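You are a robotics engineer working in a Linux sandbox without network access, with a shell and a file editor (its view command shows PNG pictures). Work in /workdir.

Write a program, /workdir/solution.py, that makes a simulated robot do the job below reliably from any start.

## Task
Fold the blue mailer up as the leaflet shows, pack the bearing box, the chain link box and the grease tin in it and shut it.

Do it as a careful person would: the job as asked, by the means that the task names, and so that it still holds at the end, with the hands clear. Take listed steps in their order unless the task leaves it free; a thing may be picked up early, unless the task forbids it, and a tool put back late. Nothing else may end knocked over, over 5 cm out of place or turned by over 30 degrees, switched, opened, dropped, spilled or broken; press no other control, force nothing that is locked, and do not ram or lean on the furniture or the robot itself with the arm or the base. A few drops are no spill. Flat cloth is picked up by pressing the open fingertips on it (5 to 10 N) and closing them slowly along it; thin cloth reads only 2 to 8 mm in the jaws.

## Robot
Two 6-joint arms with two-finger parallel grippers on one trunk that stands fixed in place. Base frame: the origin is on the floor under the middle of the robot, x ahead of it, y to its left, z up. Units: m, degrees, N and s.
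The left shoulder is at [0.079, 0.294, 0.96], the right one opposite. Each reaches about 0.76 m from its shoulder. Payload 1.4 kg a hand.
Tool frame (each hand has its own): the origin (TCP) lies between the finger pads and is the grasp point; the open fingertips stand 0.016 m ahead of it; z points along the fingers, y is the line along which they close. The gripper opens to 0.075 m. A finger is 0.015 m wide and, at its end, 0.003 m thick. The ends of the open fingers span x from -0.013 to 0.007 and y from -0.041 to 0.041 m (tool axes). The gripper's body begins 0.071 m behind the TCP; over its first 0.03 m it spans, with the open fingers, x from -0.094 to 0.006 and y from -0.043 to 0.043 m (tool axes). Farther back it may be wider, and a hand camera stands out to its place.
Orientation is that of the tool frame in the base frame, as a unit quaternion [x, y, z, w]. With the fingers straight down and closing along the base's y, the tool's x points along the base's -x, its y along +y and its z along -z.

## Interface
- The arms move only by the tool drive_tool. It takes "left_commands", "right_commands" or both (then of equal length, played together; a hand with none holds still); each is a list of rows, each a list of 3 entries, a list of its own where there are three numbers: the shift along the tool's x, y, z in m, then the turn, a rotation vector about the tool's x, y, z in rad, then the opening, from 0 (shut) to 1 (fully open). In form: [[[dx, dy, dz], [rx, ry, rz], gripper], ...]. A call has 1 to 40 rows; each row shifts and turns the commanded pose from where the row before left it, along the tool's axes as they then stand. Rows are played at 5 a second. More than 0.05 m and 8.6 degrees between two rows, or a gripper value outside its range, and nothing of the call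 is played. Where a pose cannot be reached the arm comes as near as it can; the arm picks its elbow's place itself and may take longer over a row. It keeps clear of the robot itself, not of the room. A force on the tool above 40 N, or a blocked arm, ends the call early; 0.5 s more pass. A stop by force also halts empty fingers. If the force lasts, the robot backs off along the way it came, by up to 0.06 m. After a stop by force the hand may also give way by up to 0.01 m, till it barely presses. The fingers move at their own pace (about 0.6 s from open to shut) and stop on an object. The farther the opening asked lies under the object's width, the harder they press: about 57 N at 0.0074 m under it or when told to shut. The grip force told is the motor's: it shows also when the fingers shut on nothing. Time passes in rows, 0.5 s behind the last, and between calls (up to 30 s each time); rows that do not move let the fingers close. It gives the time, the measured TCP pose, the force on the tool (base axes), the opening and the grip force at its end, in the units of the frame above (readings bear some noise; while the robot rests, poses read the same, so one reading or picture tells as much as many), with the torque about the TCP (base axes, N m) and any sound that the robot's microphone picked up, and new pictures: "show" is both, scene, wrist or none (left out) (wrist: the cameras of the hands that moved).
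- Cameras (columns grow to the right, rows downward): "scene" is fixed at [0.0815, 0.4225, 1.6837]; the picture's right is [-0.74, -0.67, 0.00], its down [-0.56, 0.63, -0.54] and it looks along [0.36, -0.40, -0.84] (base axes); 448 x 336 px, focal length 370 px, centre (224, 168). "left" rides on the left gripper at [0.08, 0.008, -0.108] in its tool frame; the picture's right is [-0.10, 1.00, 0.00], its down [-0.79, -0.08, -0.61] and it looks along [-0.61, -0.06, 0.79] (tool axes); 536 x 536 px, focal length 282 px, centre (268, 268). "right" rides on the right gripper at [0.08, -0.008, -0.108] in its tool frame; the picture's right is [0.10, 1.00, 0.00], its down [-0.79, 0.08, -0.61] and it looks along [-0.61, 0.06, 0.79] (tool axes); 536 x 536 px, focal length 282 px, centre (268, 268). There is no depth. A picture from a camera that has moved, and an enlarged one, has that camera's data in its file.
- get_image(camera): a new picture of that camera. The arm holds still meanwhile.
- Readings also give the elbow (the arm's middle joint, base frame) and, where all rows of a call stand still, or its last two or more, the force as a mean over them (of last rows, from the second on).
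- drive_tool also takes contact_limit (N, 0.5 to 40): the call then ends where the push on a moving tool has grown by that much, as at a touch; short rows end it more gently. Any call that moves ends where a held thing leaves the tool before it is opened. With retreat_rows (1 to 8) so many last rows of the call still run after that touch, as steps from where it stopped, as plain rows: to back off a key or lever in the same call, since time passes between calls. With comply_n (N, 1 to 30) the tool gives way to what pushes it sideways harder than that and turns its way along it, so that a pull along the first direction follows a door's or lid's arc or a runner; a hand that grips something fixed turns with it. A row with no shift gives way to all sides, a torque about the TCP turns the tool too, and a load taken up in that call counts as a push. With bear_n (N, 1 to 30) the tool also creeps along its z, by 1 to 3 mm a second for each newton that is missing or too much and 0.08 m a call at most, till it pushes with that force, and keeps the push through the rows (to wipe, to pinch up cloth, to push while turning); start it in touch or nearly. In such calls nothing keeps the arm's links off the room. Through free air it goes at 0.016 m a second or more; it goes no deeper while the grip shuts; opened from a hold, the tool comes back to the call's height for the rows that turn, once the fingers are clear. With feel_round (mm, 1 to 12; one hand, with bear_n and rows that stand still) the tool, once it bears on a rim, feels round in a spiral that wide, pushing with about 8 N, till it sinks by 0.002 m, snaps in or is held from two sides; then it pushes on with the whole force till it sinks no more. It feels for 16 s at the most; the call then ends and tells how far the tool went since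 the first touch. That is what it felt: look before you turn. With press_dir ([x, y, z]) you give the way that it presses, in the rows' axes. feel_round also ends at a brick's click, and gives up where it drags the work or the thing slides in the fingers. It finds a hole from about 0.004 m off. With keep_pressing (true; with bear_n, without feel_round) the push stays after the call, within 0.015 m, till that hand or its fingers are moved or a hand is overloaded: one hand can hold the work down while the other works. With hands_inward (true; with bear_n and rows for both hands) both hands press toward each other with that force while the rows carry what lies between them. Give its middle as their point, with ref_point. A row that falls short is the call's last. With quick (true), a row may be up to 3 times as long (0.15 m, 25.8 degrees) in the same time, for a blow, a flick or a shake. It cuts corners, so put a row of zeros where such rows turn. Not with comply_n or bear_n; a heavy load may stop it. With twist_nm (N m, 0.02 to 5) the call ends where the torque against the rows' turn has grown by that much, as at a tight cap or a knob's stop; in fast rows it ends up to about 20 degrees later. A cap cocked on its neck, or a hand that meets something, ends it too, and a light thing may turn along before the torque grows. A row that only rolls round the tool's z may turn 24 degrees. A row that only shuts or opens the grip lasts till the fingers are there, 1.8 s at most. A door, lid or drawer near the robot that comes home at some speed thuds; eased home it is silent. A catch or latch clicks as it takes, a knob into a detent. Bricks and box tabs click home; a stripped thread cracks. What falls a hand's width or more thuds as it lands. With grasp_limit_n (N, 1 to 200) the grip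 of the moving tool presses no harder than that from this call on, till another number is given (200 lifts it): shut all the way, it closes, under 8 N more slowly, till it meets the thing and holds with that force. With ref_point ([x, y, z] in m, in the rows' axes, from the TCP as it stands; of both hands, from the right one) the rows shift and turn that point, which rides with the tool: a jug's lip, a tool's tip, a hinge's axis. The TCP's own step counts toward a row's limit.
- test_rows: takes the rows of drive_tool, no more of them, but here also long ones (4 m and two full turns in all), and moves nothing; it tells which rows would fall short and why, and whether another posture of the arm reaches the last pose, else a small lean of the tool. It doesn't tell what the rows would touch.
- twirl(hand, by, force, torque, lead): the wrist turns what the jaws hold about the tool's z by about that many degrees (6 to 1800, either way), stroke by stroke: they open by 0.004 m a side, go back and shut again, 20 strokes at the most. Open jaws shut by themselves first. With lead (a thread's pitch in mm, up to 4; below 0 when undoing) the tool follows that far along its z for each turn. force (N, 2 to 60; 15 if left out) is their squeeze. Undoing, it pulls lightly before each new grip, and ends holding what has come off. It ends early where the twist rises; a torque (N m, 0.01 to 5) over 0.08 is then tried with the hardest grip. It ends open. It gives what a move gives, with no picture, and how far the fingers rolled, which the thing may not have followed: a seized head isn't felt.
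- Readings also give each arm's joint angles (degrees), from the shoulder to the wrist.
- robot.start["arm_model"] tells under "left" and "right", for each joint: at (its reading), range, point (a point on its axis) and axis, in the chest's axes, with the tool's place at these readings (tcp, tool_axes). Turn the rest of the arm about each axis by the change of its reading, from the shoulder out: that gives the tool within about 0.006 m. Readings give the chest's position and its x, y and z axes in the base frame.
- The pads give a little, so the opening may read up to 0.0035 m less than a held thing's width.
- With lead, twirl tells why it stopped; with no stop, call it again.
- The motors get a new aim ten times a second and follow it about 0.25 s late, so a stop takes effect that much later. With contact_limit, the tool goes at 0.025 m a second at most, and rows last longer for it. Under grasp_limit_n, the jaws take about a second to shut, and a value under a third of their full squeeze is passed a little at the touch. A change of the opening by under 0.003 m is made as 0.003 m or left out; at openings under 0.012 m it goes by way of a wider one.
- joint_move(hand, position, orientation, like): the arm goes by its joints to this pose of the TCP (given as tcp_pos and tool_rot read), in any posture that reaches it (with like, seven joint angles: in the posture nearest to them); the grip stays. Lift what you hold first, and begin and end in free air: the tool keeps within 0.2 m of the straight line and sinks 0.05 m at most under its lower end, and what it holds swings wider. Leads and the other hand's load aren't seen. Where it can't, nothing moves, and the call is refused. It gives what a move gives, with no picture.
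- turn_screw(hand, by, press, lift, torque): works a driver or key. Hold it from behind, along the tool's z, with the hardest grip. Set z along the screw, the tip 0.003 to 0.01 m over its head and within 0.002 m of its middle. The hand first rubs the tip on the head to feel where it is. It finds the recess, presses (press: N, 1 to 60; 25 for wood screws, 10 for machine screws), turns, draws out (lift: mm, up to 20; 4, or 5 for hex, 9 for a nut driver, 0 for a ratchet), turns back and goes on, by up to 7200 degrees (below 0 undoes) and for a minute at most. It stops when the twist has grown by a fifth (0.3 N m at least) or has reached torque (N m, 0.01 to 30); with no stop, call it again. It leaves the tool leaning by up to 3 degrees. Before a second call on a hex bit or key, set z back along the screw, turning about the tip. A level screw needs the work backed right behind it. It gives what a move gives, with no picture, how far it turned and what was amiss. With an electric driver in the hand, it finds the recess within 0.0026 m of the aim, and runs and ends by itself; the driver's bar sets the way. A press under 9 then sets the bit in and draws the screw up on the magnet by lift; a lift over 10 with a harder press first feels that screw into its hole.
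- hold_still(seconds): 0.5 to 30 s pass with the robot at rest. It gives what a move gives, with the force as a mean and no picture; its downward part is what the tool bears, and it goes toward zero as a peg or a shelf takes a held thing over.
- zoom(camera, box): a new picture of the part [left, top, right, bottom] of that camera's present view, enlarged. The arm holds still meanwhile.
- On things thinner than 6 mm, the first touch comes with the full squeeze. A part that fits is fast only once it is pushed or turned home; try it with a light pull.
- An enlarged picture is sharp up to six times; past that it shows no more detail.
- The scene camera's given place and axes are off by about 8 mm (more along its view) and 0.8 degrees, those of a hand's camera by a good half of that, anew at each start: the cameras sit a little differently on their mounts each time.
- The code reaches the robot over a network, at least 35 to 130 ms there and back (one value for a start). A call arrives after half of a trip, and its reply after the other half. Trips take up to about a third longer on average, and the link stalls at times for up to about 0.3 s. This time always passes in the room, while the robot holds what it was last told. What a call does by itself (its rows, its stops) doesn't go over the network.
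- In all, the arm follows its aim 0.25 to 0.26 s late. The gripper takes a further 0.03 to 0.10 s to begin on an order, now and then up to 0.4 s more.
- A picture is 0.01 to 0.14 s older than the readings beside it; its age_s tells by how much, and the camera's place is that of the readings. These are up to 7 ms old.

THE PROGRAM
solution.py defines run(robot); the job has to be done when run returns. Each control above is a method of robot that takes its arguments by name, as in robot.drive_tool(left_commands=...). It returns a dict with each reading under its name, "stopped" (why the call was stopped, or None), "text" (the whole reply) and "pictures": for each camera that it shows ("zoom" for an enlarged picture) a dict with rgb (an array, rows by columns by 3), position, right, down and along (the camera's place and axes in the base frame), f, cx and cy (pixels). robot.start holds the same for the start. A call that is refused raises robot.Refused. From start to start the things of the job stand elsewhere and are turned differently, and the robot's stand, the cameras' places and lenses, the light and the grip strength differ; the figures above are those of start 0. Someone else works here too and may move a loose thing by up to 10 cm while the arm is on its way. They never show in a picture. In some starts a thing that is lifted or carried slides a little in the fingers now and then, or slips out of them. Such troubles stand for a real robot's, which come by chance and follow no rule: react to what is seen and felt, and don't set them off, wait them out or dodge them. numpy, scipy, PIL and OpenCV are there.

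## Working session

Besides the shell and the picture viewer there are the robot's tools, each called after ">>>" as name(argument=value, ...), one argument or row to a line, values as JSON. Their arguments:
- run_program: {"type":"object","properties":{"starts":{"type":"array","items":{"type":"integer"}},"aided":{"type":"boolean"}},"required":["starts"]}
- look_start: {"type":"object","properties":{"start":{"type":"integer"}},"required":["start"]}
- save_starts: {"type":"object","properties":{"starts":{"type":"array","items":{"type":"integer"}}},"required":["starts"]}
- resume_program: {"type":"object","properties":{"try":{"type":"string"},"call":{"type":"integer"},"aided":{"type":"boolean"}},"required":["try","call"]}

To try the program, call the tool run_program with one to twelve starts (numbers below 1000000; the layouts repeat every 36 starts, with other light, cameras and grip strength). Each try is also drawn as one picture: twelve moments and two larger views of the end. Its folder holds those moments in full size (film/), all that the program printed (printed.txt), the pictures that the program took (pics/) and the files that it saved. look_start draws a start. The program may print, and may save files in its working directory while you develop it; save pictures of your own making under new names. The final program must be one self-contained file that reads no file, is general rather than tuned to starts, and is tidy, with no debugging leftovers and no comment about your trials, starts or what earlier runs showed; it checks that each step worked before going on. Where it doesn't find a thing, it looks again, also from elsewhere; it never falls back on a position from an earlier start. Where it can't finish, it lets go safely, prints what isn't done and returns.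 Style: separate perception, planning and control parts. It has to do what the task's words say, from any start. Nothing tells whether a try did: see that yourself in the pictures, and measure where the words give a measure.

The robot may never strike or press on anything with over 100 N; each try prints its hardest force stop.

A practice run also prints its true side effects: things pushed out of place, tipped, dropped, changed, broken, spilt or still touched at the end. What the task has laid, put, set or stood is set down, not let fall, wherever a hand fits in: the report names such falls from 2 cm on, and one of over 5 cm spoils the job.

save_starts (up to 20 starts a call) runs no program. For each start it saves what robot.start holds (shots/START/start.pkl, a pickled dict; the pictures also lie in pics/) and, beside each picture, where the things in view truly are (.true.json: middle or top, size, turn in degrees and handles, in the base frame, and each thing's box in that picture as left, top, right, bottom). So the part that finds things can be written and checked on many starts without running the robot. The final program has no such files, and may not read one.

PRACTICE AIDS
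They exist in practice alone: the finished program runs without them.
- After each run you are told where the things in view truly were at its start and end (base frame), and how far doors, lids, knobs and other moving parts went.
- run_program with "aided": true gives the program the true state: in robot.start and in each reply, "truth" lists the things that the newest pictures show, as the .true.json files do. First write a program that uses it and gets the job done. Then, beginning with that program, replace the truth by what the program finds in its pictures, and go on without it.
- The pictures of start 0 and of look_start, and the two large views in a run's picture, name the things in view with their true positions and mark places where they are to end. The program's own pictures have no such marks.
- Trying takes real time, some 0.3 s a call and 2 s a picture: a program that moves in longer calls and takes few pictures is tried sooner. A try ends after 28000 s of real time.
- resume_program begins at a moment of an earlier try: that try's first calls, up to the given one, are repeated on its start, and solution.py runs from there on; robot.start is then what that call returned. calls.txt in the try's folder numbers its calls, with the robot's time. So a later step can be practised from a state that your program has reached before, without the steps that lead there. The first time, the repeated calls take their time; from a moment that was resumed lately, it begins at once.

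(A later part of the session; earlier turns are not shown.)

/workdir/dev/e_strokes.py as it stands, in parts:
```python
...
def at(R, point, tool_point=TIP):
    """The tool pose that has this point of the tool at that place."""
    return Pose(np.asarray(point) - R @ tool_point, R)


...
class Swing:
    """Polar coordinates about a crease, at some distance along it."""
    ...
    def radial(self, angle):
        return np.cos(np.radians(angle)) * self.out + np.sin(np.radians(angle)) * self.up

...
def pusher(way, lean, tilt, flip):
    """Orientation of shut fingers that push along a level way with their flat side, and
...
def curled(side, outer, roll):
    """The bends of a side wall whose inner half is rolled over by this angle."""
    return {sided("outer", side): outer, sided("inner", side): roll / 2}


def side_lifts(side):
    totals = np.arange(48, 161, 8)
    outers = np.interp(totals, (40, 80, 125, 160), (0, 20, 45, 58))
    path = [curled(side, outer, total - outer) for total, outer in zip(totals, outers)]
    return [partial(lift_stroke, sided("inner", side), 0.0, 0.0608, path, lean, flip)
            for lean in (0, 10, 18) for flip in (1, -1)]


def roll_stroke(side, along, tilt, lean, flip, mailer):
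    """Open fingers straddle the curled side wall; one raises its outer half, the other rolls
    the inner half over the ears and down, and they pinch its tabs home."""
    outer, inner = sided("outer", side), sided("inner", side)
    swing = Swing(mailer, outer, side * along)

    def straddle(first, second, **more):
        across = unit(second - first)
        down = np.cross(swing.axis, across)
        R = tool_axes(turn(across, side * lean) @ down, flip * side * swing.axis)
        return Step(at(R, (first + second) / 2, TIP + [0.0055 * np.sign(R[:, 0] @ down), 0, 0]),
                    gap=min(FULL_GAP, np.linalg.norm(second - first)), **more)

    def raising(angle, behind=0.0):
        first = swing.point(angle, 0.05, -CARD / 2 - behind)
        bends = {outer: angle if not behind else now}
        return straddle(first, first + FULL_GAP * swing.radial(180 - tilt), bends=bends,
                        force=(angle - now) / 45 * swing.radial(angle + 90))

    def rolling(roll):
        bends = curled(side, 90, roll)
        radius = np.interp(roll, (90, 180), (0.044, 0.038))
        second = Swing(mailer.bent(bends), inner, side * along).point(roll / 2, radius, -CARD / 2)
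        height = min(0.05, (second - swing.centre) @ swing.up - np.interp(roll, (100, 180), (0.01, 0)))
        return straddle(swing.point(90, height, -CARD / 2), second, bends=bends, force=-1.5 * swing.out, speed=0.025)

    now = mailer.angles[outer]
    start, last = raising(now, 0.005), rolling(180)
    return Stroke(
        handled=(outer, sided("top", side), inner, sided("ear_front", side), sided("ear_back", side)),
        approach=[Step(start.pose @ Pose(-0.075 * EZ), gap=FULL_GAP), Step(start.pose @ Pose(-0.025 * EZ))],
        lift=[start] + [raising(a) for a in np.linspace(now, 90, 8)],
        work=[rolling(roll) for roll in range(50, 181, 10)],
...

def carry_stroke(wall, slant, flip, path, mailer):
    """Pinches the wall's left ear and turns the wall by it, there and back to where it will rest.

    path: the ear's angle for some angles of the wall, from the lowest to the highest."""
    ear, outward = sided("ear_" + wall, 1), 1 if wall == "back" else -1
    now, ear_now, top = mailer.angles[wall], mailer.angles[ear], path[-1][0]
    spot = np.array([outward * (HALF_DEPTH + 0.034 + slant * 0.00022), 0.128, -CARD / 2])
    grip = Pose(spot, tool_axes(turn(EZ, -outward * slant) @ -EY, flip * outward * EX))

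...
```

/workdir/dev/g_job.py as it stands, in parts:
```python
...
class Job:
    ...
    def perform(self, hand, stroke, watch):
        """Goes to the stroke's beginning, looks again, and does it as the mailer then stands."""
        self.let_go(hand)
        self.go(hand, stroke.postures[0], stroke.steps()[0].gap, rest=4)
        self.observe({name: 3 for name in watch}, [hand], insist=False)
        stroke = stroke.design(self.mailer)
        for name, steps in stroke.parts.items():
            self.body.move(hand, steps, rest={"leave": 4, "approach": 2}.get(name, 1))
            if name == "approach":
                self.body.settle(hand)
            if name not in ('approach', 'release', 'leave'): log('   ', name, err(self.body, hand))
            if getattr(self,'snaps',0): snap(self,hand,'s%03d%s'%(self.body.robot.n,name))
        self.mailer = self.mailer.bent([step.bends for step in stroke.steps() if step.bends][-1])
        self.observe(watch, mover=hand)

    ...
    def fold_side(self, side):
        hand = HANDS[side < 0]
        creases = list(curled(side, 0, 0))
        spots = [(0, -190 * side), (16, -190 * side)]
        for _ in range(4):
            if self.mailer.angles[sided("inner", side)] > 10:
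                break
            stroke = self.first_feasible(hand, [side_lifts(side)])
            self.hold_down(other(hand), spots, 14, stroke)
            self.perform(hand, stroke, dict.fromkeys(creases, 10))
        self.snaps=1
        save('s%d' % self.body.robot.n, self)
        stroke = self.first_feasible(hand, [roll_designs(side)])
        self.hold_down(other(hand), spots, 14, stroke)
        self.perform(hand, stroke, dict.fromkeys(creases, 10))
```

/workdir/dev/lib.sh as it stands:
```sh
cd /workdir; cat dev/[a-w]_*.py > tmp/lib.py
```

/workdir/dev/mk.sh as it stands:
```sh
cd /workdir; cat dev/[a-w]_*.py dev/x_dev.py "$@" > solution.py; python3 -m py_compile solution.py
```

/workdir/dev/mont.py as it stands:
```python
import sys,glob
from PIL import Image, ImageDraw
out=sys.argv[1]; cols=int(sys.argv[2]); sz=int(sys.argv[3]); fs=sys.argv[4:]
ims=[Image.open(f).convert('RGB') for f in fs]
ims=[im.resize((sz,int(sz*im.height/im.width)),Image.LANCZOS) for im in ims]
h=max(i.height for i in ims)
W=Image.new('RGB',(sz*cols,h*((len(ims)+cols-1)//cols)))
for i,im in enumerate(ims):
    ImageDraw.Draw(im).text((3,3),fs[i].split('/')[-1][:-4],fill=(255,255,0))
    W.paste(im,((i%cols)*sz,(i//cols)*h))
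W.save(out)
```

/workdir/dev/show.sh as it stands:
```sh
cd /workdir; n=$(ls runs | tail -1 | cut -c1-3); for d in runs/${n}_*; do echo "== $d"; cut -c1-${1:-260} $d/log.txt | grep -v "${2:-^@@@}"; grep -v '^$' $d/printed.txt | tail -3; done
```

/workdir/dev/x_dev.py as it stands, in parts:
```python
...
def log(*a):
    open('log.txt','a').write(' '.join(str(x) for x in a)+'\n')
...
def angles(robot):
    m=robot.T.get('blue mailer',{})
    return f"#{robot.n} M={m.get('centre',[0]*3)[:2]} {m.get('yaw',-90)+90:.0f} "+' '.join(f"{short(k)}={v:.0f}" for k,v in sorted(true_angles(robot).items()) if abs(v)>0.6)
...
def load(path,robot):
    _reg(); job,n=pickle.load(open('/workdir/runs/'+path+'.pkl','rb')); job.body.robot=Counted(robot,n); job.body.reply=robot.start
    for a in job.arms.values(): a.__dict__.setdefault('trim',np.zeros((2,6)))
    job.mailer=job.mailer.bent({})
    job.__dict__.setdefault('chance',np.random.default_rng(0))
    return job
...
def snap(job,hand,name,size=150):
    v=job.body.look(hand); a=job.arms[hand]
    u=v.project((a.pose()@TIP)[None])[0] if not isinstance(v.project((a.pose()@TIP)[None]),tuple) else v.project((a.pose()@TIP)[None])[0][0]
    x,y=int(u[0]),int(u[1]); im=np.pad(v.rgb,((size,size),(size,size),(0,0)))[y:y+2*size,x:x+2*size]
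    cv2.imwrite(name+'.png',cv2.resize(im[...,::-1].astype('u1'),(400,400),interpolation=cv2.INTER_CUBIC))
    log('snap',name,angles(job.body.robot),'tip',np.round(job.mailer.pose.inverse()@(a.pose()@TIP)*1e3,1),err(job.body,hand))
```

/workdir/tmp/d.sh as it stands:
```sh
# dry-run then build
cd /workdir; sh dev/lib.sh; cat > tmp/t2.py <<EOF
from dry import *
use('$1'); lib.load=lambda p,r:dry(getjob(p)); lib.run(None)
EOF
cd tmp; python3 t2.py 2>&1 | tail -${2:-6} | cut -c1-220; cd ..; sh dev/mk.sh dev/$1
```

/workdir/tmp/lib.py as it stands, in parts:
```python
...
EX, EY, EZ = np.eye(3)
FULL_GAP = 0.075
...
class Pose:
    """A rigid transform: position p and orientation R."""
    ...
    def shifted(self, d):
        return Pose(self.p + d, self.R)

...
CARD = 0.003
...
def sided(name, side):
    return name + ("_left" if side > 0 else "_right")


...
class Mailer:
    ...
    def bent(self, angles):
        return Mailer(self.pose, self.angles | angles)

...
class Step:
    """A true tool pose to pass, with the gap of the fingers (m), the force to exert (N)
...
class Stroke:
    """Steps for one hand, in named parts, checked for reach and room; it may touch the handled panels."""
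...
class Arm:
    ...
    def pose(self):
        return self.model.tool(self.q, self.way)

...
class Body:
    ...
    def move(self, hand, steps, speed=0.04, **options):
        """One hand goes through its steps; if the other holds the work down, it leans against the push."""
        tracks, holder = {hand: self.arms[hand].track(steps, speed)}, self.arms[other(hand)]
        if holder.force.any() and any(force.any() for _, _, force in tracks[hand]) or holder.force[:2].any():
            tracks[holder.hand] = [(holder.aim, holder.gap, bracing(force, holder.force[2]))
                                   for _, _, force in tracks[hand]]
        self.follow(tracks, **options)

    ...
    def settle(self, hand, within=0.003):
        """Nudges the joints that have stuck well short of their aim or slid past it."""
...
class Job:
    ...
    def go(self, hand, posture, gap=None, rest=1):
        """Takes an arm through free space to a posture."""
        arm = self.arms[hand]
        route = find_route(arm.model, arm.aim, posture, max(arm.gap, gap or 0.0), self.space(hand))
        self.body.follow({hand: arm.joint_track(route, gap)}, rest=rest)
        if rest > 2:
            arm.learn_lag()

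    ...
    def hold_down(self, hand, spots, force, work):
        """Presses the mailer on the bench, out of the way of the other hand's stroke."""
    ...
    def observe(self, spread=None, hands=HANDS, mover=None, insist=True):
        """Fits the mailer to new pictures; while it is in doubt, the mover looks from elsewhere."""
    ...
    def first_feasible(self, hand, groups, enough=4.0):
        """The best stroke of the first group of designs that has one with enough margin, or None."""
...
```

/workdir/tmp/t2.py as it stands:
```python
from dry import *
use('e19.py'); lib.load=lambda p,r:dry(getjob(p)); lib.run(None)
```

>>> resume_program(
  try="035_start0",
  call=227,
  aided=true,
)

```text
start 0: the program ran to its end; ended at 586 s after 17 calls; force stops 0; side effects: spares mailer right inner is still touched; picture: runs/038_start0/film.png
truly, at the start (base frame, m): blue mailer middle [0.488, 0.246, 0.741], turned -85.0 degrees; bearing box middle [0.511, -0.099, 0.752], turned -27.0 degrees; blue mailer inside top [0.492, 0.246, 0.743], turned -85.0 degrees; chain link box middle [0.473, -0.162, 0.752], turned -34.0 degrees; grease tin middle [0.436, -0.224, 0.753], turned -31.0 degrees; blue mailer front wall middle [0.401, 0.238, 0.741], turned to 0.0 degrees (shut 90.0, open 0.0); blue mailer right front ear middle [0.412, 0.124, 0.741], turned to -0.0 degrees (shut 90.0, open 0.0); blue mailer left front ear middle [0.392, 0.353, 0.741], turned to -0.0 degrees (shut 90.0, open 0.0); blue mailer right outer wall middle [0.499, 0.121, 0.741], turned to -0.0 degrees (shut 90.0, open 0.0); blue mailer right wall top middle [0.502, 0.087, 0.741], turned to 0.0 degrees (shut 90.0, open 0.0); blue mailer left outer wall middle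 [0.477, 0.37, 0.741], turned to -0.0 degrees (shut 90.0, open 0.0); blue mailer right inner wall middle [0.505, 0.053, 0.741], turned to 0.0 degrees (shut 90.0, open 0.0); blue mailer back wall middle [0.576, 0.254, 0.741], turned to -0.0 degrees (shut 90.0, open 0.0); blue mailer left wall top middle [0.474, 0.405, 0.741], turned to 0.0 degrees (shut 90.0, open 0.0); blue mailer right back ear middle [0.584, 0.139, 0.741], turned to 0.0 degrees (shut 90.0, open 0.0); blue mailer left inner wall middle [0.471, 0.439, 0.741], turned to 0.0 degrees (shut 90.0, open 0.0)
truly, at the end (base frame, m): blue mailer middle [0.377, 0.239, 0.742], turned -85.0 degrees; blue mailer inside top [0.381, 0.239, 0.743], turned -85.0 degrees; grease tin middle [0.436, -0.224, 0.753], turned -31.0 degrees; blue mailer right inner wall middle [0.393, 0.045, 0.741], turned to 0.2 degrees (shut 90.0, open 0.0); blue mailer right wall top middle [0.39, 0.079, 0.741], turned to -0.1 degrees (shut 90.0, open 0.0); blue mailer right outer wall middle [0.387, 0.114, 0.742], turned to -0.1 degrees (shut 90.0, open 0.0); blue mailer left front ear middle [0.327, 0.328, 0.778], turned to 81.9 degrees (shut 90.0, open 0.0); blue mailer right front ear middle [0.32, 0.119, 0.77], turned to -1.0 degrees (shut 90.0, open 0.0); blue mailer right back ear middle [0.46, 0.131, 0.767], turned to -12.2 degrees (shut 90.0, open 0.0); blue mailer left back ear middle [0.415, 0.334, 0.779], turned to 85.9 degrees (shut 90.0, open 0.0); blue mailer left outer wall middle [0.367, 0.363, 0.742], turned to 0.1 degrees (shut 90.0, open 0.0); blue mailer front wall middle [0.31, 0.233, 0.771], turned to 71.0 degrees (shut 90.0, open 0.0); blue mailer left wall top middle [0.364, 0.397, 0.743], turned to 30.9 degrees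 (shut 90.0, open 0.0); blue mailer left inner wall middle [0.361, 0.426, 0.761], turned to 0.6 degrees (shut 90.0, open 0.0); blue mailer left lid wing middle [0.472, 0.352, 0.85], turned to -0.3 degrees (shut 90.0, open 0.0); blue mailer right lid wing middle [0.489, 0.142, 0.85], turned to -0.7 degrees (shut 90.0, open 0.0)
truly, parts that move: blue mailer front wall turns from 90 (shut) to 0 (open) degrees: 0 at the start, 0 to 71 on the way, 71 at the end; blue mailer right front ear turns from 90 (shut) to 0 (open) degrees: -0 at the start, -1 to -0 on the way, -1 at the end; blue mailer left front ear turns from 90 (shut) to 0 (open) degrees: -0 at the start, -0 to 82 on the way, 81.9 at the end; blue mailer right outer wall turns from 90 (shut) to 0 (open) degrees: -0 at the start, -0.1 to -0 on the way, -0.1 at the end; blue mailer right wall top turns from 90 (shut) to 0 (open) degrees: 0 at the start, -0.1 to 0 on the way, -0.1 at the end; blue mailer left outer wall turns from 90 (shut) to 0 (open) degrees: -0 at the start, -0 to 5.7 on the way, 0.1 at the end; blue mailer right inner wall turns from 90 (shut) to 0 (open) degrees: 0 at the start, 0 to 0.2 on the way, 0.2 at the end; blue mailer back wall turns from 90 (shut) to 0 (open) degrees: -0 at the start, -0 to 66.3 on the way, 66.3 at the end
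```

```bash
cd /workdir; sh dev/show.sh 200 'settle\|press_stroke\|^hold'
```

```text
== runs/038_start0
plan left lift_stroke inner_left 0.0 0.061 0 -1 m17
      #228 M=[0.377, 0.239, 0.742] 5.0 t0
  see#233 [0.369 0.235] 4.2 s0.97/118 
    touch err [ 1 -1  1] F [0 9 0]
      #238 innerL=13 outerL=6 topL=48
      #239 innerL=1 outerL=0 topL=31
    work err [3 1 0] F [-1  0  2]
  see#242 [0.368 0.236] 4.0 s0.94/274 outerL=-0 innerL=16(1) 
  see#244 [0.368 0.236] 4.1 s0.95/513 outerL=1 innerL=16(1) 
CHECKPOINT s244 244 t 585.6
EXC JobFailed('the left hand has no room to work') [('fold_side', 1797), ('first_feasible', 1743)]
```

```bash
cd /workdir; python3 - <<'E'
p='dev/e_strokes.py'; s=open(p).read()
a=s.index("def side_lifts"); b=s.index("def carry_stroke")
s=s[:a]+'''def side_lifts(side):
    path = [curled(side, 0, roll) for roll in range(48, 105, 7)]
    return [partial(lift_stroke, sided("inner", side), 0.0, 0.0608, path, lean, flip)
            for lean in (0, 10, 18) for flip in (1, -1)]


def roll_stroke(side, along, lean, flip, mailer):
    """Shut fingers get behind the lifted inner wall and raise the outer wall by it. They open,
    so that one backs the outer wall while the other rolls the inner one over the ears and down,
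    and pinch its tabs home."""
    outer, inner = sided("outer", side), sided("inner", side)
    wall = Swing(mailer, outer, side * along)

    def step(angle, roll, under, behind=0.0, force=0.0, straddle=None, **more):
        bends, direction = curled(side, angle, roll), angle + roll
        R, corner = pusher(-wall.out, lean, np.interp(direction, (140, 155, 215, 260), (15, 10, 10, 0)), flip)
        edge = Swing(mailer.bent(bends), inner, side * along).point(roll / 2, 0.0608, -CARD / 2)
        point = edge - under * wall.radial(max(direction, 90)) - behind * wall.radial(max(direction, 90) + 90)
        gap = 0.0 if straddle is None else (wall.centre - point) @ wall.out + CARD / 2 + straddle
        corner[1] = corner[1] * np.interp(direction, (160, 180), (1, 0)) + np.sign(corner[1]) * gap / 2
        return Step(at(R, point, corner), gap=gap, force=force * wall.radial(direction + 90), bends=bends, **more)

    now, rolled = mailer.angles[outer], 2 * mailer.angles[inner]
    start, roll = step(now, rolled, 0.025, 0.012), max(rolled, 68)
    raising = [step(now, r, 0.025, force=1.0) for r in np.linspace(rolled, roll + 6, 3)]
    raising += [step(angle, roll + 6 * (90 - angle) / 90, np.interp(angle, (50, 90), (0.025, 0.018)), force=1.5)
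                for angle in np.linspace(now, 90, 9)[1:]]
    rolling = [step(90, r, 0.018, force=1.5, straddle=np.interp(r, (100, 125), (0.009, 0)), speed=0.02)
               for r in [roll, *range(90, 181, 10)]]
    last = rolling[-1]
    return Stroke(
        handled=(outer, sided("top", side), inner, sided("ear_front", side), sided("ear_back", side)),
        approach=[Step(start.pose.shifted(0.045 * EZ), gap=0.0), start],
        lift=raising, work=rolling[:5], work2=rolling[5:9], work3=rolling[9:],
        pinch=[Step(last.pose, gap=0.0)] * 5 + [Step(last.pose, force=-5 * EZ)] * 2 + [Step(last.pose)],
        leave=[Step(last.pose, gap=0.026)] * 3 + [Step(last.pose @ Pose(-0.06 * EZ), bends=last.bends)])


def roll_designs(side):
    return [partial(roll_stroke, side, along, lean, flip)
            for along in (0.0, -0.012) for lean in (15, 25, 35) for flip in (-1, 1)]


'''+s[b:]
open(p,'w').write(s)
p='dev/g_job.py'; s=open(p).read()
s=s.replace("""rest={"leave": 4, "approach": 2}.get(name, 1))""","""rest={"leave": 4, "approach": 2}.get(name, 1), grasp_limit_n=15)""")
open(p,'w').write(s)
E
cat > dev/e21.py <<'E'
@guarded
def run(robot):
    job=load('038_start0/s244',robot)
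    job.fold_side(1)
E
sh tmp/d.sh e21.py 8
```

```text
plan left roll_stroke 1 0.0 15 -1 m38
hold right (array([ 0.  , -0.19,  0.  ]), (15, 0, 0)) 23.9
```

>>> resume_program(
  try="038_start0",
  call=244,
  aided=true,
)

```text
start 0: the program ran to its end; ended at 633 s after 24 calls; force stops 0; side effects: spares mailer right inner is still touched; picture: runs/039_start0/film.png
truly, at the start (base frame, m): blue mailer middle [0.488, 0.246, 0.741], turned -85.0 degrees; bearing box middle [0.511, -0.099, 0.752], turned -27.0 degrees; blue mailer inside top [0.492, 0.246, 0.743], turned -85.0 degrees; chain link box middle [0.473, -0.162, 0.752], turned -34.0 degrees; grease tin middle [0.436, -0.224, 0.753], turned -31.0 degrees; blue mailer front wall middle [0.401, 0.238, 0.741], turned to 0.0 degrees (shut 90.0, open 0.0); blue mailer right front ear middle [0.412, 0.124, 0.741], turned to -0.0 degrees (shut 90.0, open 0.0); blue mailer left front ear middle [0.392, 0.353, 0.741], turned to -0.0 degrees (shut 90.0, open 0.0); blue mailer right outer wall middle [0.499, 0.121, 0.741], turned to -0.0 degrees (shut 90.0, open 0.0); blue mailer right wall top middle [0.502, 0.087, 0.741], turned to 0.0 degrees (shut 90.0, open 0.0); blue mailer left outer wall middle [0.477, 0.37, 0.741], turned to -0.0 degrees (shut 90.0, open 0.0); blue mailer right inner wall middle [0.505, 0.053, 0.741], turned to 0.0 degrees (shut 90.0, open 0.0); blue mailer back wall middle [0.576, 0.254, 0.741], turned to -0.0 degrees (shut 90.0, open 0.0); blue mailer left wall top middle [0.474, 0.405, 0.741], turned to 0.0 degrees (shut 90.0, open 0.0); blue mailer right back ear middle [0.584, 0.139, 0.741], turned to 0.0 degrees (shut 90.0, open 0.0); blue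 mailer left inner wall middle [0.471, 0.439, 0.741], turned to 0.0 degrees (shut 90.0, open 0.0)
truly, at the end (base frame, m): blue mailer middle [0.377, 0.238, 0.742], turned -85.0 degrees; blue mailer right inner wall middle [0.393, 0.045, 0.741], turned to 0.2 degrees (shut 90.0, open 0.0); blue mailer right wall top middle [0.39, 0.079, 0.741], turned to 0.0 degrees (shut 90.0, open 0.0); blue mailer right outer wall middle [0.387, 0.114, 0.742], turned to -0.3 degrees (shut 90.0, open 0.0); blue mailer right front ear middle [0.32, 0.119, 0.77], turned to -1.0 degrees (shut 90.0, open 0.0); blue mailer right back ear middle [0.458, 0.13, 0.768], turned to -11.9 degrees (shut 90.0, open 0.0); blue mailer front wall middle [0.311, 0.233, 0.771], turned to 71.0 degrees (shut 90.0, open 0.0); blue mailer left front ear middle [0.327, 0.328, 0.778], turned to 81.9 degrees (shut 90.0, open 0.0); blue mailer right lid wing middle [0.485, 0.142, 0.852], turned to -0.7 degrees (shut 90.0, open 0.0); blue mailer left back ear middle [0.414, 0.334, 0.779], turned to 86.0 degrees (shut 90.0, open 0.0); blue mailer lid middle [0.476, 0.247, 0.851], turned to 0.3 degrees (shut 90.0, open 0.0); blue mailer left outer wall middle [0.367, 0.363, 0.742], turned to 0.1 degrees (shut 90.0, open 0.0); blue mailer back wall middle [0.445, 0.244, 0.771], turned to 68.5 degrees (shut 90.0, open 0.0); blue mailer left lid wing middle [0.468, 0.352, 0.852], turned to -0.2 degrees (shut 90.0, open 0.0); blue mailer left wall top middle [0.364, 0.397, 0.744], turned to 40.5 degrees (shut 90.0, open 0.0); blue mailer left inner wall middle [0.362, 0.422, 0.767], turned to 1.2 degrees (shut 90.0, open 0.0)
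truly, parts that move: blue mailer front wall turns from 90 (shut) to 0 (open) degrees: 0 at the start, 0 to 71 on the way, 71 at the end; blue mailer right front ear turns from 90 (shut) to 0 (open) degrees: -0 at the start, -1 to -0 on the way, -1 at the end; blue mailer left front ear turns from 90 (shut) to 0 (open) degrees: -0 at the start, -0 to 82 on the way, 81.9 at the end; blue mailer right outer wall turns from 90 (shut) to 0 (open) degrees: -0 at the start, -0.3 to -0 on the way, -0.3 at the end; blue mailer right wall top turns from 90 (shut) to 0 (open) degrees: 0 at the start, -0.1 to 0 on the way, 0 at the end; blue mailer left outer wall turns from 90 (shut) to 0 (open) degrees: -0 at the start, -0 to 5.7 on the way, 0.1 at the end; blue mailer right inner wall turns from 90 (shut) to 0 (open) degrees: 0 at the start, 0 to 0.2 on the way, 0.2 at the end; blue mailer back wall turns from 90 (shut) to 0 (open) degrees: -0 at the start, -0 to 68.5 on the way, 68.5 at the end
```

```bash
cd /workdir; sh dev/show.sh 200 'settle\|press_stroke\|^hold\|^snap'; python3 dev/mont.py tmp/m.png 4 300 runs/039_start0/s[0-9]*.png
```

```text
== runs/039_start0
CHECKPOINT s244 244 t 585.7
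plan left roll_stroke 1 0.0 15 -1 m38
      #245 M=[0.377, 0.238, 0.742] 5.0 t0
  see#250 [0.368 0.234] 3.9 s0.94/168 innerL=16(1) 
      #253 topL=40
    lift err [-4 -3 -3] F [0 1 1]
    work err [-2  3 -4] F [-1 -1  0]
    work2 err [-1  6 -1] F [0 1 1]
    work3 err [-2  3 -2] F [-1 -1  2]
      #261 ebL=91
    pinch err [-3  0 -4] F [ 0 -1  2]
      #263 ebL=86
  see#266 [0.367 0.236] 4.3 s0.72/322 outerL=104(0) innerL=95(1) ['outer_left', 'inner_left']
  see#268 [0.368 0.236] 4.1 s0.83/647 outerL=0 innerL=22 
```

View /workdir/tmp/m.png

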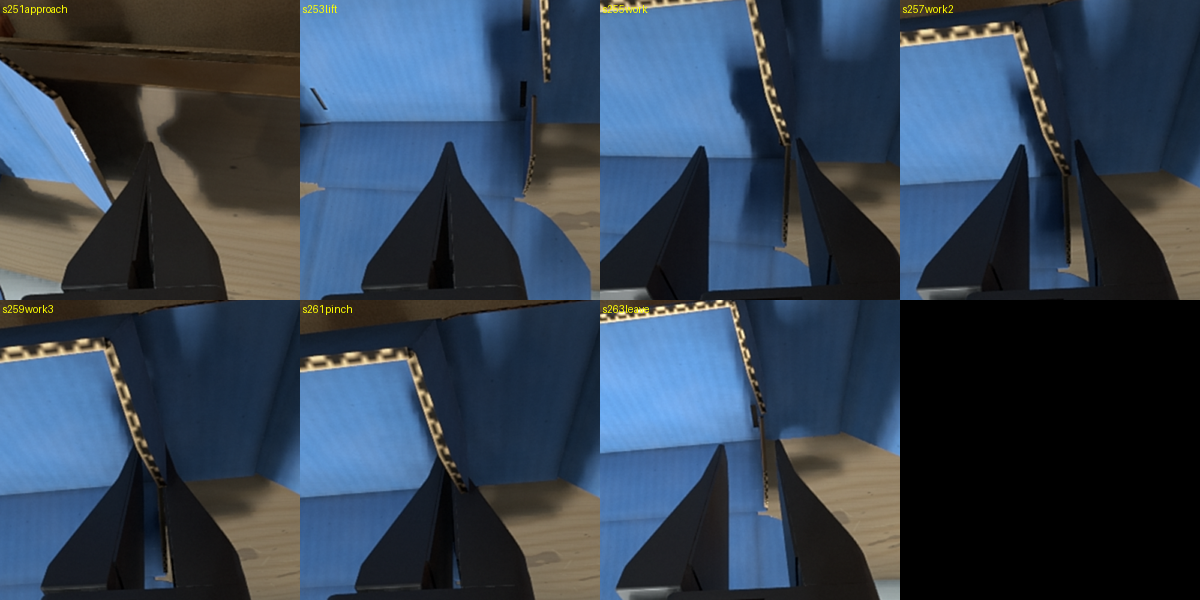

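```bash
cd /workdir; cat > dev/e22.py <<'E'
@guarded
def run(robot):
    job=load('038_start0/s244',robot); hand='left'
    stroke = job.first_feasible(hand, [roll_designs(1)])
    job.hold_down('right', [(0,-190)], 14, stroke)
    job.go(hand, stroke.postures[0], 0.0, rest=4)
    job.observe({}, [hand], insist=False)
    P=stroke.design(job.mailer).parts
    job.body.move(hand,P['approach'],rest=2); job.body.settle(hand)
    for k in range(6):
        job.body.move(hand,P['lift'][k:k+1],rest=3); log(P['lift'][k].bends); snap(job,hand,'a%d'%(k),110)
E
sh dev/mk.sh dev/e22.py
```

```text
(no output)
```

>>> resume_program(
  try="038_start0",
  call=244,
  aided=true,
)

```text
start 0: the program ran to its end; ended at 612 s after 19 calls; force stops 0; side effects: spares mailer right inner is still touched; spares mailer left inner is still touched; picture: runs/040_start0/film.png
truly, at the start (base frame, m): blue mailer middle [0.488, 0.246, 0.741], turned -85.0 degrees; bearing box middle [0.511, -0.099, 0.752], turned -27.0 degrees; blue mailer inside top [0.492, 0.246, 0.743], turned -85.0 degrees; chain link box middle [0.473, -0.162, 0.752], turned -34.0 degrees; grease tin middle [0.436, -0.224, 0.753], turned -31.0 degrees; blue mailer front wall middle [0.401, 0.238, 0.741], turned to 0.0 degrees (shut 90.0, open 0.0); blue mailer right front ear middle [0.412, 0.124, 0.741], turned to -0.0 degrees (shut 90.0, open 0.0); blue mailer left front ear middle [0.392, 0.353, 0.741], turned to -0.0 degrees (shut 90.0, open 0.0); blue mailer right outer wall middle [0.499, 0.121, 0.741], turned to -0.0 degrees (shut 90.0, open 0.0); blue mailer right wall top middle [0.502, 0.087, 0.741], turned to 0.0 degrees (shut 90.0, open 0.0); blue mailer left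 outer wall middle [0.477, 0.37, 0.741], turned to -0.0 degrees (shut 90.0, open 0.0); blue mailer right inner wall middle [0.505, 0.053, 0.741], turned to 0.0 degrees (shut 90.0, open 0.0); blue mailer back wall middle [0.576, 0.254, 0.741], turned to -0.0 degrees (shut 90.0, open 0.0); blue mailer left wall top middle [0.474, 0.405, 0.741], turned to 0.0 degrees (shut 90.0, open 0.0); blue mailer right back ear middle [0.584, 0.139, 0.741], turned to 0.0 degrees (shut 90.0, open 0.0); blue mailer left inner wall middle [0.471, 0.439, 0.741], turned to 0.0 degrees (shut 90.0, open 0.0)
truly, at the end (base frame, m): blue mailer middle [0.377, 0.238, 0.751], turned -85.0 degrees; blue mailer inside top [0.381, 0.238, 0.752], turned -85.0 degrees; blue mailer right inner wall middle [0.393, 0.045, 0.741], turned to 1.0 degrees (shut 90.0, open 0.0); blue mailer left inner wall middle [0.366, 0.379, 0.812], turned to 10.6 degrees (shut 90.0, open 0.0); blue mailer right wall top middle [0.39, 0.079, 0.742], turned to 1.5 degrees (shut 90.0, open 0.0); blue mailer left wall top middle [0.365, 0.39, 0.78], turned to 81.6 degrees (shut 90.0, open 0.0); blue mailer right outer wall middle [0.387, 0.114, 0.743], turned to 1.4 degrees (shut 90.0, open 0.0); blue mailer left outer wall middle [0.367, 0.361, 0.767], turned to 14.3 degrees (shut 90.0, open 0.0); blue mailer left front ear middle [0.327, 0.325, 0.793], turned to 81.9 degrees (shut 90.0, open 0.0); blue mailer left back ear middle [0.415, 0.331, 0.794], turned to 85.9 degrees (shut 90.0, open 0.0); blue mailer right front ear middle [0.32, 0.117, 0.771], turned to -1.0 degrees (shut 90.0, open 0.0); blue mailer right back ear middle [0.46, 0.129, 0.768], turned to -12.0 degrees (shut 90.0, open 0.0); blue mailer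 left lid wing middle [0.473, 0.344, 0.866], turned to -0.3 degrees (shut 90.0, open 0.0); blue mailer right lid wing middle [0.49, 0.135, 0.852], turned to -0.7 degrees (shut 90.0, open 0.0); blue mailer front wall middle [0.311, 0.231, 0.78], turned to 71.0 degrees (shut 90.0, open 0.0); blue mailer back wall middle [0.446, 0.242, 0.779], turned to 66.3 degrees (shut 90.0, open 0.0)
truly, parts that move: blue mailer front wall turns from 90 (shut) to 0 (open) degrees: 0 at the start, 0 to 71 on the way, 71 at the end; blue mailer right front ear turns from 90 (shut) to 0 (open) degrees: -0 at the start, -1 to -0 on the way, -1 at the end; blue mailer left front ear turns from 90 (shut) to 0 (open) degrees: -0 at the start, -0 to 81.9 on the way, 81.9 at the end; blue mailer right outer wall turns from 90 (shut) to 0 (open) degrees: -0 at the start, -0.1 to 1.4 on the way, 1.4 at the end; blue mailer right wall top turns from 90 (shut) to 0 (open) degrees: 0 at the start, -0.1 to 1.5 on the way, 1.5 at the end; blue mailer left outer wall turns from 90 (shut) to 0 (open) degrees: -0 at the start, -0 to 14.3 on the way, 14.3 at the end; blue mailer right inner wall turns from 90 (shut) to 0 (open) degrees: 0 at the start, 0 to 1 on the way, 1 at the end; blue mailer back wall turns from 90 (shut) to 0 (open) degrees: -0 at the start, -0 to 66.3 on the way, 66.3 at the end
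```

```bash
cd /workdir; sh dev/show.sh 260 'settle\|press_stroke\|^hold' | sed 's/np.float64//g; s/M=.*efR=-1 front=71//'; python3 dev/mont.py tmp/m.png 6 220 runs/040_start0/a?.png
```

```text
== runs/040_start0
plan left roll_stroke 1 0.0 15 -1 m38
      #245 M=[0.377, 0.239, 0.742] 5.0 t0
  see#250 [0.369 0.234] 4.0 s0.95/165 innerL=16(1) 
{'outer_left': (0.5709085437037598), 'inner_left': (15.672587567387499)}
snap a0 #253  innerL=1 topL=31 wingR=-1 tip [  2.2 215.3   5. ] err [-2 -3 -1] F [ 2  3 -2]
      #254 innerL=5 topL=43
{'outer_left': (0.5709085437037598), 'inner_left': (26.336293783693748)}
snap a1 #255  innerL=5 outerL=1 topL=43 wingR=-1 tip [  3.6 202.5  23.7] err [-2 -1 -2] F [ 1  2 -1]
      #256 innerL=9 topL=60
{'outer_left': (0.5709085437037598), 'inner_left': (37.0)}
snap a2 #257  innerL=9 outerL=1 topL=60 wingR=-1 tip [  3.3 181.7  36.8] err [-2  0  0] F [2 4 0]
      #258 outerL=10 topL=63
{'outer_left': (11.74954497574079), 'inner_left': (36.60834850080864)}
snap a3 #259  innerL=10 outerL=10 topL=63 wingR=-1 tip [  3.8 166.   51.7] err [-1 -3 -1] F [ 2  3 -2]
      #260 outerL=13 topL=68 M=[0.377, 0.238, 0.745] 5.0 t2
{'outer_left': (22.928181407777817), 'inner_left': (36.2357272864074)}
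snap a4 #261  innerL=10 outerL=13 topL=68 topR=1 wingR=-1 tip [  3.  156.7  63.1] err [-2  1 -2] F [ 1  4 -2]
      #262 topL=82 M=[0.377, 0.238, 0.751] 5.0 t4
{'outer_left': (34.106817839814845), 'inner_left': (35.863106072006175)}
snap a5 #263  innerL=11 innerR=1 outerL=14 outerR=1 topL=82 topR=2 wingR=-1 tip [  3.6 142.9  73.9] err [-2  0 -2] F [ 2  3 -2]
```

View /workdir/tmp/m.png

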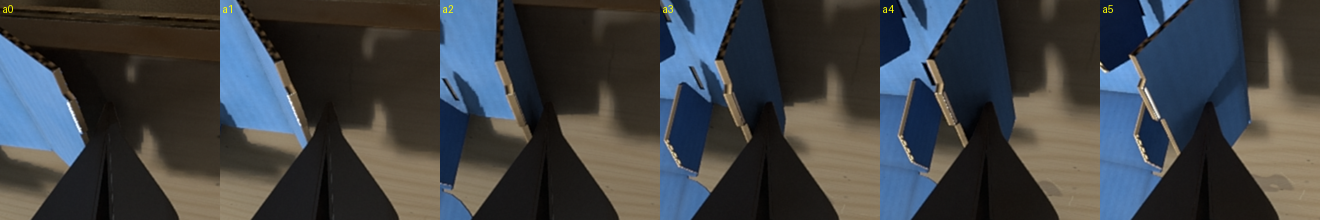

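```bash
cd /workdir; python3 - <<'E'
p='dev/g_job.py'; s=open(p).read()
s=s.replace("        spots = [(0, -190 * side), (16, -190 * side)]\n","        spots = [(x, -y * side) for y in (25, 40, 55) for x in (0, -8)]\n")
open(p,'w').write(s)
E
sh tmp/d.sh e21.py 8
```

```text
plan left roll_stroke 1 0.0 15 -1 m38
hold right (array([ 0.   , -0.025,  0.   ]), (40, 25, 0)) 18.3
```

>>> resume_program(
  try="038_start0",
  call=244,
  aided=true,
)

```text
start 0: the program ran to its end; ended at 623 s after 18 calls; force stops 1, the hardest at 41 N; side effects: spares mailer is still touched; spares mailer left side is still touched; spares mailer left roll is still touched; spares mailer left inner is still touched; picture: runs/041_start0/film.png
truly, at the start (base frame, m): blue mailer middle [0.488, 0.246, 0.741], turned -85.0 degrees; bearing box middle [0.511, -0.099, 0.752], turned -27.0 degrees; blue mailer inside top [0.492, 0.246, 0.743], turned -85.0 degrees; chain link box middle [0.473, -0.162, 0.752], turned -34.0 degrees; grease tin middle [0.436, -0.224, 0.753], turned -31.0 degrees; blue mailer front wall middle [0.401, 0.238, 0.741], turned to 0.0 degrees (shut 90.0, open 0.0); blue mailer right front ear middle [0.412, 0.124, 0.741], turned to -0.0 degrees (shut 90.0, open 0.0); blue mailer left front ear middle [0.392, 0.353, 0.741], turned to -0.0 degrees (shut 90.0, open 0.0); blue mailer right outer wall middle [0.499, 0.121, 0.741], turned to -0.0 degrees (shut 90.0, open 0.0); blue mailer right wall top middle [0.502, 0.087, 0.741], turned to 0.0 degrees (shut 90.0, open 0.0); blue mailer left outer wall middle [0.477, 0.37, 0.741], turned to -0.0 degrees (shut 90.0, open 0.0); blue mailer right inner wall middle [0.505, 0.053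, 0.741], turned to 0.0 degrees (shut 90.0, open 0.0); blue mailer back wall middle [0.576, 0.254, 0.741], turned to -0.0 degrees (shut 90.0, open 0.0); blue mailer left wall top middle [0.474, 0.405, 0.741], turned to 0.0 degrees (shut 90.0, open 0.0); blue mailer right back ear middle [0.584, 0.139, 0.741], turned to 0.0 degrees (shut 90.0, open 0.0); blue mailer left inner wall middle [0.471, 0.439, 0.741], turned to 0.0 degrees (shut 90.0, open 0.0)
truly, at the end (base frame, m): blue mailer middle [0.377, 0.239, 0.741], turned -85.0 degrees; bearing box middle [0.511, -0.099, 0.752], turned -27.0 degrees; blue mailer inside top [0.381, 0.239, 0.743], turned -85.0 degrees; chain link box middle [0.473, -0.162, 0.752], turned -34.0 degrees; grease tin middle [0.436, -0.224, 0.753], turned -31.0 degrees; blue mailer left wall top middle [0.369, 0.332, 0.807], turned to 46.7 degrees (shut 90.0, open 0.0); blue mailer left inner wall middle [0.372, 0.303, 0.795], turned to 74.3 degrees (shut 90.0, open 0.0); blue mailer left outer wall middle [0.369, 0.333, 0.773], turned to 87.3 degrees (shut 90.0, open 0.0); blue mailer left back ear middle [0.415, 0.333, 0.779], turned to 88.2 degrees (shut 90.0, open 0.0); blue mailer left front ear middle [0.327, 0.325, 0.778], turned to 88.5 degrees (shut 90.0, open 0.0); blue mailer front wall middle [0.311, 0.233, 0.771], turned to 71.3 degrees (shut 90.0, open 0.0); blue mailer back wall middle [0.446, 0.244, 0.77], turned to 66.2 degrees (shut 90.0, open 0.0); blue mailer right outer wall middle [0.387, 0.114, 0.742], turned to 0.0 degrees (shut 90.0, open 0.0); blue mailer left lid wing middle [0.472, 0.352, 0.85], turned to -0.3 degrees (shut 90.0, open 0.0); blue mailer right front ear middle [0.32, 0.119, 0.77], turned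 to -1.0 degrees (shut 90.0, open 0.0); blue mailer right back ear middle [0.46, 0.131, 0.767], turned to -12.2 degrees (shut 90.0, open 0.0)
truly, parts that move: blue mailer front wall turns from 90 (shut) to 0 (open) degrees: 0 at the start, 0 to 71.3 on the way, 71.3 at the end; blue mailer right front ear turns from 90 (shut) to 0 (open) degrees: -0 at the start, -1 to -0 on the way, -1 at the end; blue mailer left front ear turns from 90 (shut) to 0 (open) degrees: -0 at the start, -0 to 97.4 on the way, 88.5 at the end; blue mailer right outer wall turns from 90 (shut) to 0 (open) degrees: -0 at the start, -0.1 to -0 on the way, 0 at the end; blue mailer right wall top turns from 90 (shut) to 0 (open) degrees: 0 at the start, -0.1 to 0 on the way, -0.1 at the end; blue mailer left outer wall turns from 90 (shut) to 0 (open) degrees: -0 at the start, -0 to 89.8 on the way, 87.3 at the end; blue mailer right inner wall turns from 90 (shut) to 0 (open) degrees: 0 at the start, 0 to 0.2 on the way, 0.2 at the end; blue mailer back wall turns from 90 (shut) to 0 (open) degrees: -0 at the start, -0 to 66.3 on the way, 66.2 at the end
```

```bash
cd /workdir; sh dev/show.sh 200 'settle\|press_stroke\|^hold\|^snap'; python3 dev/mont.py tmp/m.png 4 300 runs/041_start0/s[0-9]*.png
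```

```text
== runs/041_start0
CHECKPOINT s244 244 t 585.7
plan left roll_stroke 1 0.0 15 -1 m38
      #245 M=[0.377, 0.239, 0.742] 5.0 t0
  see#251 [0.371 0.236] 4.4 s0.96/157 innerL=16(1) 
      #254 ebL=98 efL=97 innerL=10 outerL=90 topL=59
    lift err [-5  1 -5] F [1 2 3]
      #256 ebL=87 efL=87 innerL=29 outerL=84 topL=64
    work err [-1  3 22] F [-5  0 26]
      #258 innerL=54 topL=55
    work2 err [ 4  3 33] F [-7 -1 34]
      #260 innerL=70 outerL=87 topL=49
    work3 err [ 4  0 36] F [-7 -3 37]
      #262 innerL=74
EXC JobFailed('stopped in row 3 (left hand): the force on the tool passed its limit at 41 N (the readings are from after the stop); the commanded pose is now the measured one') [('fold_side', 1792), (
```

View /workdir/tmp/m.png

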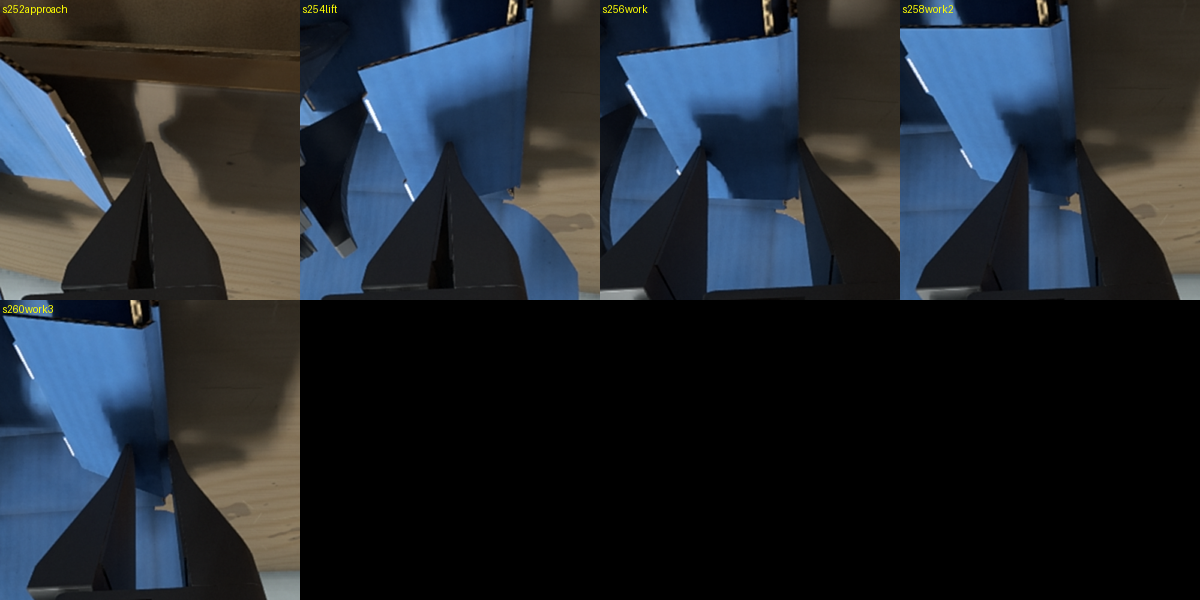

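```bash
cd /workdir; python3 - <<'E'
p='dev/e_strokes.py'; s=open(p).read()
s=s.replace("def step(angle, roll, under, behind=0.0, force=0.0, straddle=None, **more):","def step(angle, roll, under, behind=0.0, force=0.0, tilt=15, straddle=None, **more):")
s=s.replace("pusher(-wall.out, lean, np.interp(direction, (140, 155, 215, 260), (15, 10, 10, 0)), flip)","pusher(-wall.out, lean, tilt, flip)")
s=s.replace("""        gap = 0.0 if straddle is None else (wall.centre - point) @ wall.out + CARD / 2 + straddle
""","""        across = ((wall.centre - point) @ wall.out + CARD / 2) / np.cos(np.radians(tilt))
        gap = 0.0 if straddle is None else min(FULL_GAP, across + straddle)
""")
a=s.index("    rolling = [step(90, r"); b=s.index("    last = rolling[-1]")
s=s[:a]+'''    opening = [step(90, roll, 0.018, force=1.0, tilt=tilt, straddle=straddle, speed=0.02)
               for tilt, straddle in ((8, None), (8, 0.035), (8, 0.035), (8, 0.035), (22, 0.035))]
    rolling = [step(90, r, 0.018, force=1.5, tilt=np.interp(r, (115, 170), (22, 0)),
                    straddle=np.interp(r, (80, 105), (0.022, 0)), speed=0.02) for r in range(80, 181, 10)]
'''+s[b:]
s=s.replace("lift=raising, work=rolling[:5], work2=rolling[5:9], work3=rolling[9:],","lift=raising, open=opening, work=rolling[:4], work2=rolling[4:8], work3=rolling[8:],")
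open(p,'w').write(s)
E
sh tmp/d.sh e21.py 8
```

```text
plan left roll_stroke 1 0.0 15 -1 m33
hold right (array([ 0.   , -0.025,  0.   ]), (40, 25, 0)) 15.2
```

>>> resume_program(
  try="038_start0",
  call=244,
  aided=true,
)

```text
start 0: the program ran to its end; ended at 646 s after 27 calls; force stops 0; side effects: spares mailer is still touched; picture: runs/042_start0/film.png
truly, at the start (base frame, m): blue mailer middle [0.488, 0.246, 0.741], turned -85.0 degrees; bearing box middle [0.511, -0.099, 0.752], turned -27.0 degrees; blue mailer inside top [0.492, 0.246, 0.743], turned -85.0 degrees; chain link box middle [0.473, -0.162, 0.752], turned -34.0 degrees; grease tin middle [0.436, -0.224, 0.753], turned -31.0 degrees; blue mailer front wall middle [0.401, 0.238, 0.741], turned to 0.0 degrees (shut 90.0, open 0.0); blue mailer right front ear middle [0.412, 0.124, 0.741], turned to -0.0 degrees (shut 90.0, open 0.0); blue mailer left front ear middle [0.392, 0.353, 0.741], turned to -0.0 degrees (shut 90.0, open 0.0); blue mailer right outer wall middle [0.499, 0.121, 0.741], turned to -0.0 degrees (shut 90.0, open 0.0); blue mailer right wall top middle [0.502, 0.087, 0.741], turned to 0.0 degrees (shut 90.0, open 0.0); blue mailer left outer wall middle [0.477, 0.37, 0.741], turned to -0.0 degrees (shut 90.0, open 0.0); blue mailer right inner wall middle [0.505, 0.053, 0.741], turned to 0.0 degrees (shut 90.0, open 0.0); blue mailer back wall middle [0.576, 0.254, 0.741], turned to -0.0 degrees (shut 90.0, open 0.0); blue mailer left wall top middle [0.474, 0.405, 0.741], turned to 0.0 degrees (shut 90.0, open 0.0); blue mailer right back ear middle [0.584, 0.139, 0.741], turned to 0.0 degrees (shut 90.0, open 0.0); blue mailer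 left inner wall middle [0.471, 0.439, 0.741], turned to 0.0 degrees (shut 90.0, open 0.0)
truly, at the end (base frame, m): blue mailer middle [0.377, 0.239, 0.741], turned -85.0 degrees; bearing box middle [0.511, -0.099, 0.752], turned -27.0 degrees; blue mailer inside top [0.381, 0.239, 0.743], turned -85.0 degrees; chain link box middle [0.473, -0.162, 0.752], turned -34.0 degrees; grease tin middle [0.436, -0.224, 0.753], turned -31.0 degrees; blue mailer front wall middle [0.31, 0.233, 0.771], turned to 69.7 degrees (shut 90.0, open 0.0); blue mailer back wall middle [0.445, 0.244, 0.771], turned to 68.8 degrees (shut 90.0, open 0.0); blue mailer right outer wall middle [0.387, 0.114, 0.742], turned to 0.0 degrees (shut 90.0, open 0.0); blue mailer right front ear middle [0.319, 0.119, 0.77], turned to -1.0 degrees (shut 90.0, open 0.0); blue mailer right back ear middle [0.458, 0.131, 0.768], turned to -12.2 degrees (shut 90.0, open 0.0); blue mailer left inner wall middle [0.369, 0.342, 0.82], turned to 44.3 degrees (shut 90.0, open 0.0); blue mailer right wall top middle [0.39, 0.079, 0.742], turned to -0.1 degrees (shut 90.0, open 0.0); blue mailer left back ear middle [0.414, 0.334, 0.779], turned to 86.0 degrees (shut 90.0, open 0.0); blue mailer left front ear middle [0.326, 0.328, 0.778], turned to 82.0 degrees (shut 90.0, open 0.0); blue mailer lid middle [0.476, 0.247, 0.852], turned to 0.3 degrees (shut 90.0, open 0.0); blue mailer left outer wall middle [0.368, 0.349, 0.768], turned to 56.0 degrees (shut 90.0, open 0.0)
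truly, parts that move: blue mailer front wall turns from 90 (shut) to 0 (open) degrees: 0 at the start, 0 to 71.2 on the way, 69.7 at the end; blue mailer right front ear turns from 90 (shut) to 0 (open) degrees: -0 at the start, -1 to -0 on the way, -1 at the end; blue mailer left front ear turns from 90 (shut) to 0 (open) degrees: -0 at the start, -0 to 118.7 on the way, 82 at the end; blue mailer right outer wall turns from 90 (shut) to 0 (open) degrees: -0 at the start, -0.1 to -0 on the way, 0 at the end; blue mailer right wall top turns from 90 (shut) to 0 (open) degrees: 0 at the start, -0.1 to 0 on the way, -0.1 at the end; blue mailer left outer wall turns from 90 (shut) to 0 (open) degrees: -0 at the start, -0 to 98.2 on the way, 56 at the end; blue mailer right inner wall turns from 90 (shut) to 0 (open) degrees: 0 at the start, 0 to 0.2 on the way, 0.2 at the end; blue mailer back wall turns from 90 (shut) to 0 (open) degrees: -0 at the start, -0 to 71.3 on the way, 68.8 at the end
```

```bash
cd /workdir; sh dev/show.sh 200 'settle\|press_stroke\|^hold\|^snap'; python3 dev/mont.py tmp/m.png 4 300 runs/042_start0/s[0-9]*.png
```

```text
== runs/042_start0
CHECKPOINT s244 244 t 585.7
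plan left roll_stroke 1 0.0 15 -1 m33
      #245 M=[0.377, 0.239, 0.742] 5.0 t0
  see#251 [0.371 0.236] 4.4 s0.96/158 innerL=16(1) 
      #254 ebL=95 efL=94 innerL=9 outerL=88 topL=59
    lift err [-4  2 -3] F [0 2 3]
      #256 ebL=86 efL=84 outerL=77 topL=74
    open err [-3 -3 -2] F [-2 -1  2]
      #258 ebL=109 efL=96 innerL=46 outerL=90 topL=54
    work err [-2 -2  5] F [-1  1  9]
      #260 back=71 ebL=119 efL=119 innerL=73 outerL=98 topL=36
    work2 err [  1 -11  20] F [-1  3 16]
    work3 err [  1 -18  24] F [-7  1 28]
      #264 innerL=76
    pinch err [  2 -19  25] F [-8  0 28]
      #266 ebL=86 efL=82 innerL=51 outerL=69 topL=46
  see#269 [0.369 0.236] 4.3 s0.71/159 outerL=70 innerL=48(51) 
      #270 innerL=44 outerL=56 topL=41
  see#271 [0.368 0.236] 4.0 s0.70/262 outerL=69(56) innerL=48(44) 
```

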